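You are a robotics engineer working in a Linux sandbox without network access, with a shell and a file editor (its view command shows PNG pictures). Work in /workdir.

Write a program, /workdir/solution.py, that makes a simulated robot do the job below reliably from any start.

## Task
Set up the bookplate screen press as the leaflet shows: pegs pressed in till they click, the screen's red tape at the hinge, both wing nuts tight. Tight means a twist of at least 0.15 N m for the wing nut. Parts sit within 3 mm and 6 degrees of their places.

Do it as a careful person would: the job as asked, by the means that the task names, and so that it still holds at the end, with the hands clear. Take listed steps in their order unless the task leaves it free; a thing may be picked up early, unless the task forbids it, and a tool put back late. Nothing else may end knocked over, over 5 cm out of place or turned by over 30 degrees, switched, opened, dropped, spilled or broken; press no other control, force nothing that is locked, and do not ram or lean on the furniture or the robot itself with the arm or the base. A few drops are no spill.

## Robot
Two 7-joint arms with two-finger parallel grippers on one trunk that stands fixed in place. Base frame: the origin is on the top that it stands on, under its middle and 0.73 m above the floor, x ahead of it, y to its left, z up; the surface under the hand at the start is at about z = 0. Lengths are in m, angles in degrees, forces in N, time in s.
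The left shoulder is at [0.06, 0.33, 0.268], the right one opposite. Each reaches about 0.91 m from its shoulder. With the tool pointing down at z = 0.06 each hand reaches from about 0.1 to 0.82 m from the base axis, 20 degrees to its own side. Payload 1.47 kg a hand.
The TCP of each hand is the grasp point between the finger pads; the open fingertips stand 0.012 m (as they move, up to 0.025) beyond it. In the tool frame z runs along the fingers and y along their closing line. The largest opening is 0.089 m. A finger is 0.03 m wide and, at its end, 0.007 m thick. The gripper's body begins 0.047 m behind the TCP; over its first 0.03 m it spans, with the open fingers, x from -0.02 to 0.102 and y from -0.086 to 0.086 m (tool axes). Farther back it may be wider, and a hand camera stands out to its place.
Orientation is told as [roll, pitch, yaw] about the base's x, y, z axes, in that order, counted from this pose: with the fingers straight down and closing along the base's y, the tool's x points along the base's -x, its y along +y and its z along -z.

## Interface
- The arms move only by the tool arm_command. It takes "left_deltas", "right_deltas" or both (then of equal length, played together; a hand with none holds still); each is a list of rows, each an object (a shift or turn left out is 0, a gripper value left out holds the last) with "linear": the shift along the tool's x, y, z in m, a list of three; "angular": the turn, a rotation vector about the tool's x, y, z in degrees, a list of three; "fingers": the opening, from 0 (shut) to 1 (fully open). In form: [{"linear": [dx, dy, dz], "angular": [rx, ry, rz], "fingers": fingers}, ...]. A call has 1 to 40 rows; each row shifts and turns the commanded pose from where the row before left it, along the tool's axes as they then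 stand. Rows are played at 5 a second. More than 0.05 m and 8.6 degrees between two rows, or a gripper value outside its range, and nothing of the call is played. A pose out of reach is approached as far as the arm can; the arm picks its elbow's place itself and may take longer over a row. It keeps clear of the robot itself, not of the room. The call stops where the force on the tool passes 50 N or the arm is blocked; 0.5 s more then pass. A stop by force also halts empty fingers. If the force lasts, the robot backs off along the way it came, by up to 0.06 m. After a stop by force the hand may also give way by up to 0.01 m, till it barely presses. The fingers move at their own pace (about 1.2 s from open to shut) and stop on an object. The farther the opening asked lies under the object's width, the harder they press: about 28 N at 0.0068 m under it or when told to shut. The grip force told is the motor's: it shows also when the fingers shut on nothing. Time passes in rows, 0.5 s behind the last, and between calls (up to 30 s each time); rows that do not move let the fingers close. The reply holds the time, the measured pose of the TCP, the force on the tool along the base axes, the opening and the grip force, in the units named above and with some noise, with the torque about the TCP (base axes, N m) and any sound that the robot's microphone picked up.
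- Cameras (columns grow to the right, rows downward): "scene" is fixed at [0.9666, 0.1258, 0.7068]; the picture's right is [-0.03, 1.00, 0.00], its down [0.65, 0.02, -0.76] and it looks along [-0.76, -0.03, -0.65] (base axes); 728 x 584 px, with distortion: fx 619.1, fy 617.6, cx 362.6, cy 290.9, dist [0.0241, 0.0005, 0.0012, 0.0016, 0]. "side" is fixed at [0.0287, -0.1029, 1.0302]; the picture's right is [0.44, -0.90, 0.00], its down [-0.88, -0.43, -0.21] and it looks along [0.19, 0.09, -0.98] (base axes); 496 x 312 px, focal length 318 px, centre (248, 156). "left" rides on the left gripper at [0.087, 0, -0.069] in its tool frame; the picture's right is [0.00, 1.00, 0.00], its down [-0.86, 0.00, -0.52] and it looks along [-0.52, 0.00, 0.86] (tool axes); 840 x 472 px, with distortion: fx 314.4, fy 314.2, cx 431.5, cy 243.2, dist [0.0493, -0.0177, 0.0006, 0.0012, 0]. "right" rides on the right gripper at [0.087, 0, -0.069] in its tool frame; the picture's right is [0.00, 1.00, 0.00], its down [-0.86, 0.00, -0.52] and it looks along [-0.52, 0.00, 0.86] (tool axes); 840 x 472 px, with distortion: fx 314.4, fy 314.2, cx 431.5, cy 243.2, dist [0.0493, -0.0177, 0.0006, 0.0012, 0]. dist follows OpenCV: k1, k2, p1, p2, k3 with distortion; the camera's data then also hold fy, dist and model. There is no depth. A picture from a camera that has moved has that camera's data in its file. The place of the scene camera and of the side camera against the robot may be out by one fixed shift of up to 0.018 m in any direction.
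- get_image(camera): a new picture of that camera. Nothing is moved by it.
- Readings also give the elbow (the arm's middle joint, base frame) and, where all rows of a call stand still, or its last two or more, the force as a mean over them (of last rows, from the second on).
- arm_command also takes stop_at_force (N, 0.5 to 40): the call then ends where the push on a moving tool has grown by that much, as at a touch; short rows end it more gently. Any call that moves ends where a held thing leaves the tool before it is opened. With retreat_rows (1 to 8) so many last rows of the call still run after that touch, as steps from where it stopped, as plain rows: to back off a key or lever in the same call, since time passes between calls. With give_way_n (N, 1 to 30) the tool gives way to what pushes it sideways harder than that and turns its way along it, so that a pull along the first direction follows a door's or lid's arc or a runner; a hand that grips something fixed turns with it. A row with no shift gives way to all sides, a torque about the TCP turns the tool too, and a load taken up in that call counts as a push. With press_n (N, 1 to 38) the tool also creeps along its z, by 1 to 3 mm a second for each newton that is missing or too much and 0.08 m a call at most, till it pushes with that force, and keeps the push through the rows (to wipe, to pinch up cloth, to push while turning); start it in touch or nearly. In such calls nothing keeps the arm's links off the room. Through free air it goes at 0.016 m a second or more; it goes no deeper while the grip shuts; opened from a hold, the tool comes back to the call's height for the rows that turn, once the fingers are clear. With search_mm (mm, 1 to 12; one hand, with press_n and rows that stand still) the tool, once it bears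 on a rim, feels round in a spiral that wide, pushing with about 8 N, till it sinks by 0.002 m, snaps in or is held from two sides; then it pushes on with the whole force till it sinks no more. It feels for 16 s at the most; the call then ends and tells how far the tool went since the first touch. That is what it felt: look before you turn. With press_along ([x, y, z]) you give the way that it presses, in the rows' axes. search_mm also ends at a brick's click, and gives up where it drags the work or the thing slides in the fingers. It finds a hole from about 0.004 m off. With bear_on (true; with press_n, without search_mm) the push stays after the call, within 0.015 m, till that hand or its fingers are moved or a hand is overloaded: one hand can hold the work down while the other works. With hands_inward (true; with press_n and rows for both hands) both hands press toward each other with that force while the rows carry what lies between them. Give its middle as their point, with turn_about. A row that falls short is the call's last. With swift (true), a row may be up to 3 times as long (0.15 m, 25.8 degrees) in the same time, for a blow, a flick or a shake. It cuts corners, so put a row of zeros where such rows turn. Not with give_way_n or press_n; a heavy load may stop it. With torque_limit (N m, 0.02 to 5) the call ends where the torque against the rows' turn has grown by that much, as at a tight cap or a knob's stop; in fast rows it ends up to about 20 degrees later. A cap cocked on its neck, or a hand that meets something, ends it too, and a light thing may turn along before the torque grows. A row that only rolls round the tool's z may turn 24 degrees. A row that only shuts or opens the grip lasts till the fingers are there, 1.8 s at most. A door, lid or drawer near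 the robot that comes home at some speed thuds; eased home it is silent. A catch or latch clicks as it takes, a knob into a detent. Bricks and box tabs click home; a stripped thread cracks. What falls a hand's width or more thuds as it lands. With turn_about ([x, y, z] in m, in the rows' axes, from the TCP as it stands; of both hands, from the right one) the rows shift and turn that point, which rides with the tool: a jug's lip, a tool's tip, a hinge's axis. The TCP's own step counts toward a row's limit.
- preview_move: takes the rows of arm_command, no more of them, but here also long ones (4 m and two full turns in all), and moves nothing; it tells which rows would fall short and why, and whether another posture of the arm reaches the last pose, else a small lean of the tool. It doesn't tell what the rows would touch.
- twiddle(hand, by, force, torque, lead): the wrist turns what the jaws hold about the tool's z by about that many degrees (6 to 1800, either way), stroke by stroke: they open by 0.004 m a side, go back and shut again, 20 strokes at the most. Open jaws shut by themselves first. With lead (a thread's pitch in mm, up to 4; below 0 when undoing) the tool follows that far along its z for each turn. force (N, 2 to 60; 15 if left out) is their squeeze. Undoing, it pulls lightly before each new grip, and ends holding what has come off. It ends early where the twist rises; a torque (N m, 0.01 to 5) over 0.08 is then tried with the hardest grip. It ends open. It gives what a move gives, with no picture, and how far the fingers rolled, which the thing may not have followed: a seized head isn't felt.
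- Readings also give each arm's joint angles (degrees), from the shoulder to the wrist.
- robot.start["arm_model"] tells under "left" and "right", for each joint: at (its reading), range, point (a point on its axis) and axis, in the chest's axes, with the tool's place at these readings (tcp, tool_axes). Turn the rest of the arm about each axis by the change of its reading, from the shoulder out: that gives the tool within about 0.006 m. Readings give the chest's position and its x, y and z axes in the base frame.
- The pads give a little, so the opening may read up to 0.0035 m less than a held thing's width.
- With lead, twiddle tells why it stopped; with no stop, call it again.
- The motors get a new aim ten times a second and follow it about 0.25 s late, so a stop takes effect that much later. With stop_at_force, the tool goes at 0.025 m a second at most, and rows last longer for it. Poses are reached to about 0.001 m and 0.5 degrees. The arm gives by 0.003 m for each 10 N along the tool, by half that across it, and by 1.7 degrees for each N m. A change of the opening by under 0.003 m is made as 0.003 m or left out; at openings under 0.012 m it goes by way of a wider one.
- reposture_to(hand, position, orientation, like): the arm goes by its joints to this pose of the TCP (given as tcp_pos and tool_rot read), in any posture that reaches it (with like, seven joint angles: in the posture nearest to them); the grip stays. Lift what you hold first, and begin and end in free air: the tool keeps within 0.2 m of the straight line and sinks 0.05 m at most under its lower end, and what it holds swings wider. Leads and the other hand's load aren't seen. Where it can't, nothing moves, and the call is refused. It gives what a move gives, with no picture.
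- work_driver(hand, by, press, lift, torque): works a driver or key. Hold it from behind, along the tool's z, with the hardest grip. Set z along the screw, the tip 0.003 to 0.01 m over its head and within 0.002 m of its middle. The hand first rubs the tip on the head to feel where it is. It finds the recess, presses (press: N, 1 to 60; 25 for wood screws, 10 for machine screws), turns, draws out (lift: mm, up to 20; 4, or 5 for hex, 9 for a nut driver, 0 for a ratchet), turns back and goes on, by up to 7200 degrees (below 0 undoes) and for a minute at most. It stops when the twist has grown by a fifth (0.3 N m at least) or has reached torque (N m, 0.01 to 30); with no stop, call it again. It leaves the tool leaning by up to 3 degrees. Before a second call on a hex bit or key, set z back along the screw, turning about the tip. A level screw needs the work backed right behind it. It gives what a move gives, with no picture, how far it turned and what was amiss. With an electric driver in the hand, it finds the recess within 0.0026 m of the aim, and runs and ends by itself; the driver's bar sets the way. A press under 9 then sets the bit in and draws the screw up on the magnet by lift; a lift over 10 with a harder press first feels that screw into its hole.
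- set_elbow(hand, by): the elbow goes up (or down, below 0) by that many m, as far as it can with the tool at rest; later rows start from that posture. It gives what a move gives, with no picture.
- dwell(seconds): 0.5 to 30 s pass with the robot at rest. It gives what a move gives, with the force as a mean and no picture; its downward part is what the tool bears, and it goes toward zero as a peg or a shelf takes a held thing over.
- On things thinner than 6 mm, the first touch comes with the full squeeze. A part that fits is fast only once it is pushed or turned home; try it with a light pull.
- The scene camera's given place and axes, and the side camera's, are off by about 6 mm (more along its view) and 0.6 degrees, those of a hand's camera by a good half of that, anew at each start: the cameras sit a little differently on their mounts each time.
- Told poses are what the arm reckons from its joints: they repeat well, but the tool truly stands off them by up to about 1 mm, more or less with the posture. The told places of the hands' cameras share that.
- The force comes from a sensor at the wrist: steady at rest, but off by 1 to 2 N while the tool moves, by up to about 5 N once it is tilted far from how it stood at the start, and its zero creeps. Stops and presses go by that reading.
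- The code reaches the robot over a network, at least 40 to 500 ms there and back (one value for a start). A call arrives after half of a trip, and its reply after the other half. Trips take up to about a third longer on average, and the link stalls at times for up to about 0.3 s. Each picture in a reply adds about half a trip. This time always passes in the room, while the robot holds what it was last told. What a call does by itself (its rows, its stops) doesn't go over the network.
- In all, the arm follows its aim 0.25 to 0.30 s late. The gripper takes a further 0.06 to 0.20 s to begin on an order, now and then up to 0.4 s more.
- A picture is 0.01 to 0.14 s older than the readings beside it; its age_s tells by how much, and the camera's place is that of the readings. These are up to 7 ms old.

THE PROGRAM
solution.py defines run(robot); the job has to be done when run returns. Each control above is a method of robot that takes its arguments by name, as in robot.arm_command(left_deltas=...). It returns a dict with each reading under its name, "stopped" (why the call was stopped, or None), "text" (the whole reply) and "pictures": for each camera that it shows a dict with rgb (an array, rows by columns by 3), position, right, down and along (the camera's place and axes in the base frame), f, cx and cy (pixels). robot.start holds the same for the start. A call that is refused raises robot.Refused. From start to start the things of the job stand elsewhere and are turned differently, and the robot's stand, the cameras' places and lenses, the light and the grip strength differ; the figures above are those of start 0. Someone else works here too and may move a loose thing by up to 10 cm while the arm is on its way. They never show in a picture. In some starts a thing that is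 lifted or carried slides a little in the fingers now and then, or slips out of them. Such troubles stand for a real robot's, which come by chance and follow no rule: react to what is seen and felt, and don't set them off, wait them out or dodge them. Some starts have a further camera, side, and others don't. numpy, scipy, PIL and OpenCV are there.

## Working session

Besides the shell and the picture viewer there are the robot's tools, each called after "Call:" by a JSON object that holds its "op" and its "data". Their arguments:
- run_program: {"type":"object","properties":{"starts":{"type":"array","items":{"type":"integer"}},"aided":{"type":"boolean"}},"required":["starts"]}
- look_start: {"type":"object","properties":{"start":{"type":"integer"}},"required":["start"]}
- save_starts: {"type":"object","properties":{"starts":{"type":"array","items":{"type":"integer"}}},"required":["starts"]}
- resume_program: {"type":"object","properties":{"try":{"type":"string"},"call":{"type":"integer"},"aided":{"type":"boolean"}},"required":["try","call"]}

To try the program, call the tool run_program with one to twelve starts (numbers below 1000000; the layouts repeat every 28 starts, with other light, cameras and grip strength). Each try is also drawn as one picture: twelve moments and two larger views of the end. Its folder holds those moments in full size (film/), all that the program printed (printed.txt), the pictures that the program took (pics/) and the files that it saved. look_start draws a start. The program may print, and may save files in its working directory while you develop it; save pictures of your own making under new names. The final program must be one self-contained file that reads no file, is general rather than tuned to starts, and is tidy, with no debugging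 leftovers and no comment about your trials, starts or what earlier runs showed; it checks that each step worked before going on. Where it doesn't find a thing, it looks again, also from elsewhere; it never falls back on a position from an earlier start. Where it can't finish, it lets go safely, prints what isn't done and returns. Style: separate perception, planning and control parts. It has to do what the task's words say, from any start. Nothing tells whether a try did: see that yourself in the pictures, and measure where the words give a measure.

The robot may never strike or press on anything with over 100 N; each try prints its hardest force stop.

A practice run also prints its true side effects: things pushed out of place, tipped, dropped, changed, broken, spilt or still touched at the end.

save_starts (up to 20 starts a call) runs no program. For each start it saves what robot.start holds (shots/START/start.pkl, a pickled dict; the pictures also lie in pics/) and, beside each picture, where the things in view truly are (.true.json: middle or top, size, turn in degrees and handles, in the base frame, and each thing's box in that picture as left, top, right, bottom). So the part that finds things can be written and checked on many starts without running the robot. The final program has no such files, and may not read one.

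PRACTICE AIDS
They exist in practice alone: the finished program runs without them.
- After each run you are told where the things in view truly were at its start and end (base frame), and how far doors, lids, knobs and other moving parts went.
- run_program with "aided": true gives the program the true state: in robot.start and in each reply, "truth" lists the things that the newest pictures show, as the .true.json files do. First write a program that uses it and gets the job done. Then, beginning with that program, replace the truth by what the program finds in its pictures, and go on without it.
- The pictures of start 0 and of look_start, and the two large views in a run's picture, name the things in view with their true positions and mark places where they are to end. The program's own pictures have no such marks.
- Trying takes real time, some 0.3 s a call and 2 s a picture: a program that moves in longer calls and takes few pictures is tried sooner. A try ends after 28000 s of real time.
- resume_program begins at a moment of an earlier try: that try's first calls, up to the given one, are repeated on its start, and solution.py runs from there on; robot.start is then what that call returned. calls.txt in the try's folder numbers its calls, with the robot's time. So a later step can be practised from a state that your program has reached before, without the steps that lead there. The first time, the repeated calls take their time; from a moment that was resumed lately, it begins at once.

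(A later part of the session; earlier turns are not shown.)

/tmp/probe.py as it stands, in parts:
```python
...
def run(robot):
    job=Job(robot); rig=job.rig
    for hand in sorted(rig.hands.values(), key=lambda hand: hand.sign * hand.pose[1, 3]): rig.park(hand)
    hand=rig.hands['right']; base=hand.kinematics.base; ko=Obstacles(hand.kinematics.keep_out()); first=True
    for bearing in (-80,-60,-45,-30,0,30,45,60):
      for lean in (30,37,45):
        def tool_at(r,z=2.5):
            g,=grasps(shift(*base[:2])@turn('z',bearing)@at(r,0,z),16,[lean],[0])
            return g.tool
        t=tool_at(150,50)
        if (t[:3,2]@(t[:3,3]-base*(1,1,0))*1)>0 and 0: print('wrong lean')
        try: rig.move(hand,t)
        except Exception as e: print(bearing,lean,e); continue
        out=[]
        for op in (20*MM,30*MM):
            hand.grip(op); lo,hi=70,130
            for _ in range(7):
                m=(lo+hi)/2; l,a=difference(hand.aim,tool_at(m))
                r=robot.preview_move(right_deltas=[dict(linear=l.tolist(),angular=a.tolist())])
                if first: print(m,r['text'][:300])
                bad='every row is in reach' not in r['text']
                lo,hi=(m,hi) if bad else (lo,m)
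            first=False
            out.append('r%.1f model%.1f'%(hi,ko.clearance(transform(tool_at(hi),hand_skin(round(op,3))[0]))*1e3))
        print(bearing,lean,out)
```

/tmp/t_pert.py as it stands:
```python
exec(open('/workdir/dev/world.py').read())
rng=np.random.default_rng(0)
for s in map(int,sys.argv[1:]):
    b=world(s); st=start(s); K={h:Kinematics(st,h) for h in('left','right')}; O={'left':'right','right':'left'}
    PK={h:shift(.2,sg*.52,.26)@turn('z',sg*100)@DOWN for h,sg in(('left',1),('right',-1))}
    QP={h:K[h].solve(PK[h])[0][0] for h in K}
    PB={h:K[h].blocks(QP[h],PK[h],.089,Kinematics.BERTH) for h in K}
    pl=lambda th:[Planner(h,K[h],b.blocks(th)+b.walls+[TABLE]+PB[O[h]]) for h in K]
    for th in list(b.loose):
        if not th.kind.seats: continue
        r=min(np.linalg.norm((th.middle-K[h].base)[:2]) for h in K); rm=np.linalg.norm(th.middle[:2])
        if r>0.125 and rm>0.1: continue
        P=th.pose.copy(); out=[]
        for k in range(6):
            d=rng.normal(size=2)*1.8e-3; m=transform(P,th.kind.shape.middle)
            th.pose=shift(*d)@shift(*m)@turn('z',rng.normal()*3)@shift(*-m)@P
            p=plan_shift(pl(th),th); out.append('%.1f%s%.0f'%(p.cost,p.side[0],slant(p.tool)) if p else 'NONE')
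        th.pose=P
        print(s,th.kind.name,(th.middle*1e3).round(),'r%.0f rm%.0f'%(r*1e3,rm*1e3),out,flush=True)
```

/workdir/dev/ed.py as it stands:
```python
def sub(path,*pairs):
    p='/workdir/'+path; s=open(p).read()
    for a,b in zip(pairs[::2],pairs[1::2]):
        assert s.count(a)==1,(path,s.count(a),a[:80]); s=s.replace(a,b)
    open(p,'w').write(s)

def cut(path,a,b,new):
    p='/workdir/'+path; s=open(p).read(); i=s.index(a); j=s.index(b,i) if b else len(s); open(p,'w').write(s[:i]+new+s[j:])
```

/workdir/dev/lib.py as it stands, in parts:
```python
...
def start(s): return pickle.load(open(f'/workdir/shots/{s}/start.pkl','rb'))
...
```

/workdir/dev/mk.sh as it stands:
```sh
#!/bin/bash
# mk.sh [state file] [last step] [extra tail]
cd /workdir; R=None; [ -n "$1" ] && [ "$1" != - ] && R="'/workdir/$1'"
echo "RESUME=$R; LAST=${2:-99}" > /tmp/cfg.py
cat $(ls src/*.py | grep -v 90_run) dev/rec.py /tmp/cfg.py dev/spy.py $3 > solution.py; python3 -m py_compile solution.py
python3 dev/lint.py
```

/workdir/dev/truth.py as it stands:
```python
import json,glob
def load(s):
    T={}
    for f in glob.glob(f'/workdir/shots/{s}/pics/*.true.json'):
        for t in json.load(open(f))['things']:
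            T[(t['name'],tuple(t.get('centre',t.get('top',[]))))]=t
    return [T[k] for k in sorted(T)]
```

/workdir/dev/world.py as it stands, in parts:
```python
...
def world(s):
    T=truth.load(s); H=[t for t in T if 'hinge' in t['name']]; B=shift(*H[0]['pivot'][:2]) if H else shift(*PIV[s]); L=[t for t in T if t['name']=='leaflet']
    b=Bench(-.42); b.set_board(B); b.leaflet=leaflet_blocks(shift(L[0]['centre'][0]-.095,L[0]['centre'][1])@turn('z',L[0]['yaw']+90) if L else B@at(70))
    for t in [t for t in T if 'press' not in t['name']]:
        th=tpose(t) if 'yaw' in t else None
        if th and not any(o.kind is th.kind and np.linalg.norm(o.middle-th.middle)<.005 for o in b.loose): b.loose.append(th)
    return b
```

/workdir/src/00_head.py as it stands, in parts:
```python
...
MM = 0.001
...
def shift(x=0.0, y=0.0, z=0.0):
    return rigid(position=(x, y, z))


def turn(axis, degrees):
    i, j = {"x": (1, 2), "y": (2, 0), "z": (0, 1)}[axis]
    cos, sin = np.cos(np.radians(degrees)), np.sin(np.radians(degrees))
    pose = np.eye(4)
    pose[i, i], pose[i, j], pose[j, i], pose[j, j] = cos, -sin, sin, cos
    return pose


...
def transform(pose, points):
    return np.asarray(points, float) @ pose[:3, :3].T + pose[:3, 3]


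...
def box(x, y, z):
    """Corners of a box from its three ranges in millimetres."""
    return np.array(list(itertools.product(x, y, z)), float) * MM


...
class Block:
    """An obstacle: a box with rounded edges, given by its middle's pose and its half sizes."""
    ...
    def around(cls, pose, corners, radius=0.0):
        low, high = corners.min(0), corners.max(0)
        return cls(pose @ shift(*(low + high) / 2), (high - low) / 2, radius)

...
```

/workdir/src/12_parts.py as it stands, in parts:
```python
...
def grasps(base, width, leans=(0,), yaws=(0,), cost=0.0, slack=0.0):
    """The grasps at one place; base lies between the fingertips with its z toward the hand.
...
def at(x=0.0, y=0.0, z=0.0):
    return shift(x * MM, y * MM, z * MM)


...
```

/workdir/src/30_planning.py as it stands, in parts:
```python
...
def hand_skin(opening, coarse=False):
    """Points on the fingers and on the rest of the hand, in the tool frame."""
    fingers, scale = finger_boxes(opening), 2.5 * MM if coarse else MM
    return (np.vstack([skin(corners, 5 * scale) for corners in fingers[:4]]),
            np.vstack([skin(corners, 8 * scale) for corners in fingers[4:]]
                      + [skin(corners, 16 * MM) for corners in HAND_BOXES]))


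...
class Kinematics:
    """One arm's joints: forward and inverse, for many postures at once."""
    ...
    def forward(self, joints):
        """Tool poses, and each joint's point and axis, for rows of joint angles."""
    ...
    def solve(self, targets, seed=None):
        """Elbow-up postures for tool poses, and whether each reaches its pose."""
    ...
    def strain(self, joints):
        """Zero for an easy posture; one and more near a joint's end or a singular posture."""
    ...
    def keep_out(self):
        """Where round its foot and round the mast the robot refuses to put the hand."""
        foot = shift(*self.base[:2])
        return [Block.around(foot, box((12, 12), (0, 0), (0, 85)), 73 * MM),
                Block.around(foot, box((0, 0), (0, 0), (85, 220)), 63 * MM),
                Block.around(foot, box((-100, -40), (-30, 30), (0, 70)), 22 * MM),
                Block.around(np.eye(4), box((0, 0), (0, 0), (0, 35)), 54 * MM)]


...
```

Call:
{"op": "run_program", "data": {"starts": [163], "aided": true}}

```text
start 163: the program ran to its end; ended at 217 s after 427 calls; force stops 0; side effects: none; picture: runs/031_start163/film.png
truly, at the start (base frame, m): teal platen middle [0.425, 0.314, 0.006], turned 32.0 degrees; bookplate screen middle [0.402, 0.153, 0.01], turned -99.0 degrees; red clamp jaw middle [0.17, -0.009, 0.005], turned -174.0 degrees; white spacer middle [0.17, -0.208, 0.005], turned -133.0 degrees; red clamp jaw middle [0.094, 0.112, 0.005], turned -174.0 degrees; white spacer middle [0.186, -0.306, 0.005], turned -11.0 degrees; small squeegee middle [0.432, -0.221, 0.026], turned -89.0 degrees; yellow register peg middle [0.317, -0.288, 0.016], turned -88.0 degrees; yellow register peg middle [0.319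, -0.331, 0.016], turned -88.0 degrees; yellow register peg middle [0.32, -0.375, 0.016], turned -88.0 degrees; black rest peg middle [0.272, -0.311, 0.016], turned -88.0 degrees; black rest peg middle [0.132, -0.403, 0.008], turned -35.0 degrees; wing nut middle [0.43, -0.265, 0.007], turned -64.0 degrees; wing nut middle [0.498, -0.36, 0.01], turned -63.0 degrees; leaflet middle [0.631, -0.062, 0.133], turned -89.0 degrees; hinge bar middle [0.427, -0.07, 0.034], turned to -0.0 degrees (shut 0.0, open 70.0)
truly, at the end (base frame, m): teal platen middle [0.425, 0.314, 0.006], turned 32.0 degrees; bookplate screen middle [0.402, 0.153, 0.01], turned -99.0 degrees; red clamp jaw middle [0.17, -0.009, 0.005], turned -174.0 degrees; white spacer middle [0.17, -0.208, 0.005], turned -133.0 degrees; red clamp jaw middle [0.094, 0.112, 0.005], turned -174.0 degrees; white spacer middle [0.186, -0.306, 0.005], turned -11.0 degrees; small squeegee middle [0.432, -0.221, 0.026], turned -89.0 degrees; yellow register peg middle [0.317, -0.288, 0.016], turned -88.0 degrees; yellow register peg middle [0.319, -0.331, 0.016], turned -88.0 degrees; yellow register peg middle [0.32, -0.375, 0.016], turned -88.0 degrees; black rest peg middle [0.272, -0.311, 0.016], turned -88.0 degrees; black rest peg middle [0.132, -0.403, 0.008], turned -35.0 degrees; wing nut middle [0.43, -0.265, 0.007], turned -64.0 degrees; wing nut middle [0.498, -0.36, 0.01], turned -63.0 degrees; peg rack middle [0.312, -0.356, 0.011], turned -88.0 degrees; screen press board middle [0.356, -0.08, 0.02], turned -90.0 degrees
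truly, parts that move: hinge bar turns from 0 (shut) to 70 (open) degrees: -0 at the start, -0 to -0 on the way, -0 at the end
100.0 right hand would fall short: row 1 (row 1: the arm would meet the robot's body; short by 0.02 m and 0.0 degrees; no clear posture reaches the last pose from here; it does with the tool turned by [9.0, 11.0, 5.0] degrees about the base axes)
115.0 every row is in reach
107.5 right hand would fall short: row 1 (row 1: the arm would meet the robot's body; short by 0.012 m and 0.0 degrees; no clear posture reaches the last pose from here; it does with the tool turned by [9.0, 11.0, 5.0] degrees about the base axes)
111.25 right hand would fall short: row 1 (row 1: the arm would meet the robot's body; short by 0.006 m and 0.0 degrees; no clear posture reaches the last pose from here; it does with the tool turned by [9.0, 11.0, 5.0] degrees about the base axes)
113.125 right hand would fall short: row 1 (row 1: the arm would meet the robot's body; short by 0.004 m and 0.0 degrees; no clear posture reaches the last pose from here; it does with the tool turned by [9.0, 11.0, 5.0] degrees about the base axes)
114.0625 every row is in reach
113.59375 every row is in reach
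-80 30 ['r113.6 model16.0', 'r113.6 model16.2']
-80 37 ['r96.7 model0.2', 'r96.7 model0.5']
-80 45 ['r79.8 model-14.6', 'r79.8 model-14.3']
-60 30 ['r116.9 model15.4', 'r116.9 model15.6']
-60 37 ['r100.0 model-0.4', 'r100.0 model-0.1']
-60 45 ['r85.5 model-13.0', 'r85.5 model-12.6']
-45 30 ['r118.8 model14.8', 'r118.8 model15.1']
-45 37 ['r101.9 model-1.0', 'r101.9 model-0.6']
-45 45 ['r89.2 model-11.7', 'r89.2 model-11.1']
-30 30 ['r119.7 model13.9', 'r119.7 model14.4']
-30 37 ['r102.8 model-1.9', 'r102.8 model-1.3']
-30 45 ['r92.0 model-10.7', 'r91.6 model-10.4']
0 30 ['r119.2 model12.3', 'r119.2 model13.2']
0 37 ['r102.3 model-3.4', 'r102.3 model-2.3']
0 45 ['r93.9 model-9.7', 'r93.0 model-9.4']
30 30 ['r115.9 model10.1', 'r115.9 model10.7']
30 37 ['r99.1 model-5.7', 'r99.1 model-5.0']
30 45 ['r92.0 model-10.7', 'r91.6 model-10.4']
45 30 ['r113.6 model9.6', 'r113.6 model10.0']
45 37 ['r96.7 model-6.2', 'r96.7 model-5.7']
45 45 ['r89.2 model-11.7', 'r89.2 model-11.1']
60 30 ['r110.3 model8.8', 'r110.3 model9.1']
60 37 ['r94.8 model-5.6', 'r94.8 model-5.2']
60 45 ['r85.5 model-13.0', 'r85.5 model-12.6']
```

```bash
cd /workdir && export OMP_NUM_THREADS=1 && cat > /tmp/t_lim.py <<'EOF'
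exec(open('/workdir/dev/world.py').read())
K=Kinematics(start(23),'right'); base=K.base
D={(-80,30):113.6,(-80,37):96.7,(-80,45):79.8,(-60,30):116.9,(-60,37):100,(-60,45):85.5,(-45,30):118.8,(-45,37):101.9,(-45,45):89.2,(-30,30):119.7,(-30,37):102.8,(-30,45):92,(0,30):119.2,(0,37):102.3,(0,45):93.9,(30,30):115.9,(30,37):99.1,(45,30):113.6,(45,37):96.7,(60,30):110.3,(60,37):94.8,(60,45):85.5}
for (b,l),r in D.items():
    g,=grasps(shift(*base[:2])@turn('z',b)@at(r,0,2.5),16,[l],[0]); t=g.tool; q,ok=K.solve(t); _,P,_=K.forward(q); P=P[0]
    rr=lambda p:np.linalg.norm((p-base)[...,:2],axis=-1)*1e3
    F,B=hand_skin(.02); F=transform(t,F); B=transform(t,B); k=rr(B).argmin(); kf=rr(F).argmin()
    print(b,l,r,q[0].round(),'strain%.2f'%K.strain(q)[0],'r',rr(P[3:]).round(),'z',(P[3:,2]*1e3).round(),'body r%.0f z%.0f'%(rr(B)[k],B[k,2]*1e3),'finger r%.1f z%.0f'%(rr(F)[kf],F[kf,2]*1e3))
EOF
python3 /tmp/t_lim.py
```

```text
-80 30 113.6 [ -80.  -18.    0.  173.    0.   55. -180.] strain2.04 r [ 38. 175. 175. 192.] z [563. 284. 284. 162.] body r59 z137 finger r91.6 z18
-80 37 96.7 [ -80.  -11.    0.  170.    0.   58. -180.] strain2.04 r [  7. 191. 191. 193.] z [566. 275. 275. 152.] body r58 z143 finger r75.9 z21
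-80 45 79.8 [ -80.   -4.    0.  166.    0.   62. -180.] strain2.04 r [ 34. 210. 210. 195.] z [564. 260. 260. 137.] body r60 z147 finger r61.2 z24
-60 30 116.9 [ -60.  -17.    0.  172.    0.   54. -180.] strain2.04 r [ 34. 178. 178. 195.] z [564. 284. 284. 162.] body r62 z137 finger r94.9 z18
-60 37 100 [ -60.  -11.    0.  169.    0.   58. -180.] strain2.04 r [  3. 194. 194. 196.] z [566. 275. 275. 152.] body r61 z143 finger r79.2 z21
-60 45 85.5 [ -60.   -3.    0.  165.    0.   63. -180.] strain2.04 r [ 39. 216. 216. 201.] z [563. 260. 260. 137.] body r66 z147 finger r66.8 z24
-45 30 118.8 [ -45.  -16.    0.  172.    0.   54. -180.] strain2.04 r [ 32. 180. 180. 197.] z [564. 284. 284. 162.] body r64 z137 finger r96.8 z18
-45 37 101.9 [ -45.  -10.    0.  169.    0.   58. -180.] strain2.04 r [  1. 196. 196. 198.] z [566. 275. 275. 152.] body r63 z143 finger r81.1 z21
-45 45 89.2 [ -45.   -2.    0.  164.    0.   63. -180.] strain2.04 r [ 42. 219. 219. 205.] z [563. 260. 260. 137.] body r69 z147 finger r70.5 z24
-30 30 119.7 [ -30.  -16.    0.  172.    0.   54. -180.] strain2.04 r [ 31. 181. 181. 198.] z [564. 284. 284. 162.] body r65 z137 finger r97.7 z18
-30 37 102.8 [ -30.  -10.    0.  169.    0.   58. -180.] strain2.04 r [  0. 197. 197. 199.] z [566. 275. 275. 152.] body r64 z143 finger r82.0 z21
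-30 45 92 [ -30.   -2.    0.  164.    0.   63. -180.] strain2.04 r [ 44. 222. 222. 207.] z [562. 260. 260. 137.] body r72 z147 finger r73.3 z24
0 30 119.2 [   0.  -16.    0.  172.    0.   54. -180.] strain2.04 r [ 32. 180. 180. 198.] z [564. 284. 284. 162.] body r64 z137 finger r97.2 z18
0 37 102.3 [   0.  -10.    0.  169.    0.   58. -180.] strain2.04 r [  1. 196. 196. 199.] z [566. 275. 275. 152.] body r63 z143 finger r81.5 z21
0 45 93.9 [   0.   -1.    0.  164.    0.   63. -180.] strain2.04 r [ 46. 224. 224. 209.] z [562. 260. 260. 137.] body r74 z147 finger r75.1 z24
30 30 115.9 [  30.  -17.    0.  173.    0.   55. -180.] strain2.04 r [ 36. 177. 177. 194.] z [563. 284. 284. 162.] body r61 z137 finger r93.9 z18
30 37 99.1 [  30.  -11.    0.  170.    0.   58. -180.] strain2.04 r [  4. 193. 193. 195.] z [566. 275. 275. 152.] body r60 z143 finger r78.3 z21
45 30 113.6 [  45.  -18.    0.  173.    0.   55. -180.] strain2.04 r [ 38. 175. 175. 192.] z [563. 284. 284. 162.] body r59 z137 finger r91.6 z18
45 37 96.7 [  45.  -11.    0.  170.    0.   58. -180.] strain2.04 r [  7. 191. 191. 193.] z [566. 275. 275. 152.] body r58 z143 finger r75.9 z21
60 30 110.3 [  60.  -18.    0.  174.    0.   55. -180.] strain2.04 r [ 42. 172. 172. 189.] z [563. 284. 284. 162.] body r56 z137 finger r88.4 z18
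60 37 94.8 [  60.  -12.    0.  170.    0.   58. -180.] strain2.04 r [  8. 189. 189. 191.] z [565. 275. 275. 152.] body r56 z143 finger r74.0 z21
60 45 85.5 [  60.   -3.    0.  165.    0.   63. -180.] strain2.04 r [ 39. 216. 216. 201.] z [563. 260. 260. 137.] body r66 z147 finger r66.8 z24
```

```bash
cd /workdir && sed -i "s/,16,\[lean\],\[0\])/,16,[-lean],[180+skew])/; s/for lean in (30,37,45):/for lean,skew in ((30,0),(37,0),(45,0),(37,30),(37,-30)):/; s/for bearing in (-80,-60,-45,-30,0,30,45,60)/for bearing in (-110,-80,-45,0,45)/; s/if first: print(m,r\['text'\]\[:300\])/why=r['text'][50:85] if 'short' in r['text'] else locals().get('why')/; s/out.append('r%.1f model%.1f'%(hi,/out.append('%s r%.1f model%.1f'%(why[-22:],hi,/; s/print(bearing,lean,out)/print(bearing,lean,skew,out)/; s/for op in (20\*MM,30\*MM)/for op in (20*MM,60*MM)/" /tmp/probe.py && cat $(ls src/*.py | grep -v 90_run) /tmp/probe.py > solution.py && python3 -m py_compile solution.py
```

```text
(no output)
```

Call:
{"op": "run_program", "data": {"starts": [163], "aided": true}}

```text
start 163: the program ran to its end; ended at 234 s after 445 calls; force stops 0; side effects: none; picture: runs/032_start163/film.png
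truly, at the start (base frame, m): teal platen middle [0.425, 0.314, 0.006], turned 32.0 degrees; bookplate screen middle [0.402, 0.153, 0.01], turned -99.0 degrees; red clamp jaw middle [0.17, -0.009, 0.005], turned -174.0 degrees; white spacer middle [0.17, -0.208, 0.005], turned -133.0 degrees; red clamp jaw middle [0.094, 0.112, 0.005], turned -174.0 degrees; white spacer middle [0.186, -0.306, 0.005], turned -11.0 degrees; small squeegee middle [0.432, -0.221, 0.026], turned -89.0 degrees; yellow register peg middle [0.317, -0.288, 0.016], turned -88.0 degrees; yellow register peg middle [0.319, -0.331, 0.016], turned -88.0 degrees; yellow register peg middle [0.32, -0.375, 0.016], turned -88.0 degrees; black rest peg middle [0.272, -0.311, 0.016], turned -88.0 degrees; black rest peg middle [0.132, -0.403, 0.008], turned -35.0 degrees; wing nut middle [0.43, -0.265, 0.007], turned -64.0 degrees; wing nut middle [0.498, -0.36, 0.01], turned -63.0 degrees; leaflet middle [0.631, -0.062, 0.133], turned -89.0 degrees; hinge bar middle [0.427, -0.07, 0.034], turned to -0.0 degrees (shut 0.0, open 70.0)
truly, at the end (base frame, m): teal platen middle [0.425, 0.314, 0.006], turned 32.0 degrees; bookplate screen middle [0.402, 0.153, 0.01], turned -99.0 degrees; red clamp jaw middle [0.17, -0.009, 0.005], turned -174.0 degrees; white spacer middle [0.17, -0.208, 0.005], turned -133.0 degrees; red clamp jaw middle [0.094, 0.112, 0.005], turned -174.0 degrees; white spacer middle [0.186, -0.306, 0.005], turned -11.0 degrees; small squeegee middle [0.432, -0.221, 0.026], turned -89.0 degrees; yellow register peg middle [0.317, -0.288, 0.016], turned -88.0 degrees; yellow register peg middle [0.319, -0.331, 0.016], turned -88.0 degrees; yellow register peg middle [0.32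, -0.375, 0.016], turned -88.0 degrees; black rest peg middle [0.272, -0.311, 0.016], turned -88.0 degrees; black rest peg middle [0.132, -0.403, 0.008], turned -35.0 degrees; wing nut middle [0.43, -0.265, 0.007], turned -64.0 degrees; wing nut middle [0.498, -0.36, 0.01], turned -63.0 degrees; peg rack middle [0.312, -0.356, 0.011], turned -88.0 degrees; screen press board middle [0.356, -0.08, 0.02], turned -90.0 degrees
truly, parts that move: hinge bar turns from 0 (shut) to 70 (open) degrees: -0 at the start, -0 to -0 on the way, -0 at the end
-110 30 0 ["he robot's body; short r85.9 model-5.5", "he robot's body; short r86.9 model-2.2"]
-110 37 0 ["he robot's body; short r85.0 model-5.3", "he robot's body; short r85.9 model-1.7"]
-110 45 0 ["he robot's body; short r83.6 model-4.7", "he robot's body; short r84.5 model-0.7"]
-110 37 30 ["he robot's body; short r83.1 model-12.4", "he robot's body; short r88.3 model-14.4"]
-110 37 -30 ["he robot's body; short r90.2 model-4.1", "he robot's body; short r102.8 model4.1"]
-80 30 0 ["he robot's body; short r82.2 model-15.4", "he robot's body; short r80.8 model-12.0"]
-80 37 0 ["he robot's body; short r81.2 model-15.2", "he robot's body; short r79.8 model-11.4"]
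-80 45 0 ["he robot's body; short r79.8 model-14.6", "he robot's body; short r78.4 model-10.4"]
-80 37 30 ["he robot's body; short r87.3 model-14.3", "he robot's body; short r97.2 model-11.8"]
-80 37 -30 ["he robot's body; short r83.1 model-16.8", "he robot's body; short r88.3 model-11.4"]
-45 30 0 ["he robot's body; short r91.6 model-12.4", "he robot's body; short r89.2 model-9.0"]
-45 37 0 ["he robot's body; short r90.6 model-12.3", "he robot's body; short r87.8 model-8.9"]
-45 45 0 ["he robot's body; short r89.2 model-11.7", "he robot's body; short r86.9 model-7.5"]
-45 37 30 ["he robot's body; short r97.2 model-11.2", "he robot's body; short r106.1 model-8.7"]
-45 37 -30 ["he robot's body; short r94.4 model-12.9", "he robot's body; short r96.2 model-11.7"]
0 30 0 ["he robot's body; short r96.2 model-10.5", "he robot's body; short r89.2 model-8.8"]
0 37 0 ["he robot's body; short r95.3 model-10.3", "he robot's body; short r88.3 model-8.3"]
0 45 0 ["he robot's body; short r93.9 model-9.7", "he robot's body; short r86.9 model-7.3"]
0 37 30 ["he robot's body; short r101.9 model-10.1", "he robot's body; short r107.5 model-8.3"]
0 37 -30 ["he robot's body; short r100.9 model-11.0", "he robot's body; short r106.6 model-9.2"]
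45 30 0 ["he robot's body; short r91.6 model-12.4", "he robot's body; short r88.8 model-9.4"]
45 37 0 ["he robot's body; short r90.6 model-12.3", "he robot's body; short r87.8 model-8.9"]
45 45 0 ["he robot's body; short r89.2 model-11.7", "he robot's body; short r86.4 model-7.9"]
45 37 30 ["he robot's body; short r94.4 model-12.9", "he robot's body; short r96.7 model-11.3"]
45 37 -30 ["he robot's body; short r97.2 model-11.2", "he robot's body; short r106.1 model-8.7"]
```

```bash
cd /workdir && export OMP_NUM_THREADS=1 && python3 - <<'EOF'
exec(open('dev/ed.py').read())
sub('src/30_planning.py',"""        return [Block.around(foot, box((12, 12), (0, 0), (0, 85)), 73 * MM),
""","""        return [Block.around(foot, box((12, 12), (0, 0), (0, 55)), 67 * MM),
                Block.around(foot, box((12, 12), (0, 0), (55, 85)), 73 * MM),
""")
EOF
(python3 /tmp/t_pert.py 1 2 7 10 14 > /tmp/p1.txt 2>&1 &); python3 /tmp/t_pert.py 23 27 22 9 > /tmp/p2.txt 2>&1; sleep 15; cat /tmp/p1.txt /tmp/p2.txt; dev/mk.sh - 99
```

```text
1 black peg [ 77. -62.   8.] r269 rm99 ['1.6l30', '1.6l30', '1.6l30', '1.6l30', '1.6l30', '1.6l30']
1 jaw [128. 414.   5.] r108 rm433 ['3.1l37', '3.1l37', '3.1l37', '3.1l37', '3.1l37', '3.1l37']
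2 jaw [168. 339.   5.] r108 rm378 ['2.2l37', '1.7l37', '2.1l37', '1.9l37', '2.1l37', '2.2l37']
7 jaw [147. 268.   5.] r107 rm306 ['2.1l37', '2.1l37', '2.0l38', '2.1l37', '2.1l37', '2.1l37']
10 jaw [130. 422.   5.] r116 rm442 ['1.8l30', '1.9l30', '1.7l30', '1.8l30', '1.8l30', '1.8l30']
10 jaw [150. 250.   5.] r120 rm292 ['2.5l45', '2.3l37', '2.5l45', '2.3l37', '2.3l37', '2.3l37']
14 jaw [157. 285.   5.] r107 rm325 ['3.9l30', '3.8l30', '3.8l30', '3.8l30', '3.8l30', '3.9l30']
23 black peg [ 132. -403.    8.] r103 rm424 ['2.1r37', '2.0r37', '1.9r37', '2.2r37', '2.3r37', '2.0r37']
27 black peg [ 81. -41.   8.] r290 rm91 ['1.8l30', '1.6l30', '1.7l30', '1.8l30', '1.8l30', '1.7l30']
27 jaw [ -2. 418.   5.] r108 rm418 ['3.2l37', '3.2l37', '3.2l37', '3.1l37', '3.2l37', '3.2l37']
27 jaw [123. 230.   5.] r118 rm261 ['2.7l38', '2.9l45', '2.5l38', '2.9l45', '2.8l45', '2.7l38']
22 jaw [138. 238.   5.] r121 rm275 ['1.5l38', '1.5l38', '1.7l38', '1.8l38', '1.6l38', '1.5l38']
9 jaw [ 90. 211.   5.] r123 rm229 ['1.6l38', '1.6r38', '1.5l38', '1.6r38', '1.6l38', '1.6l38']
undefined self in top
undefined points in top
undefined enters in top
undefined leaves in top
no attribute part.tolist 1972
```

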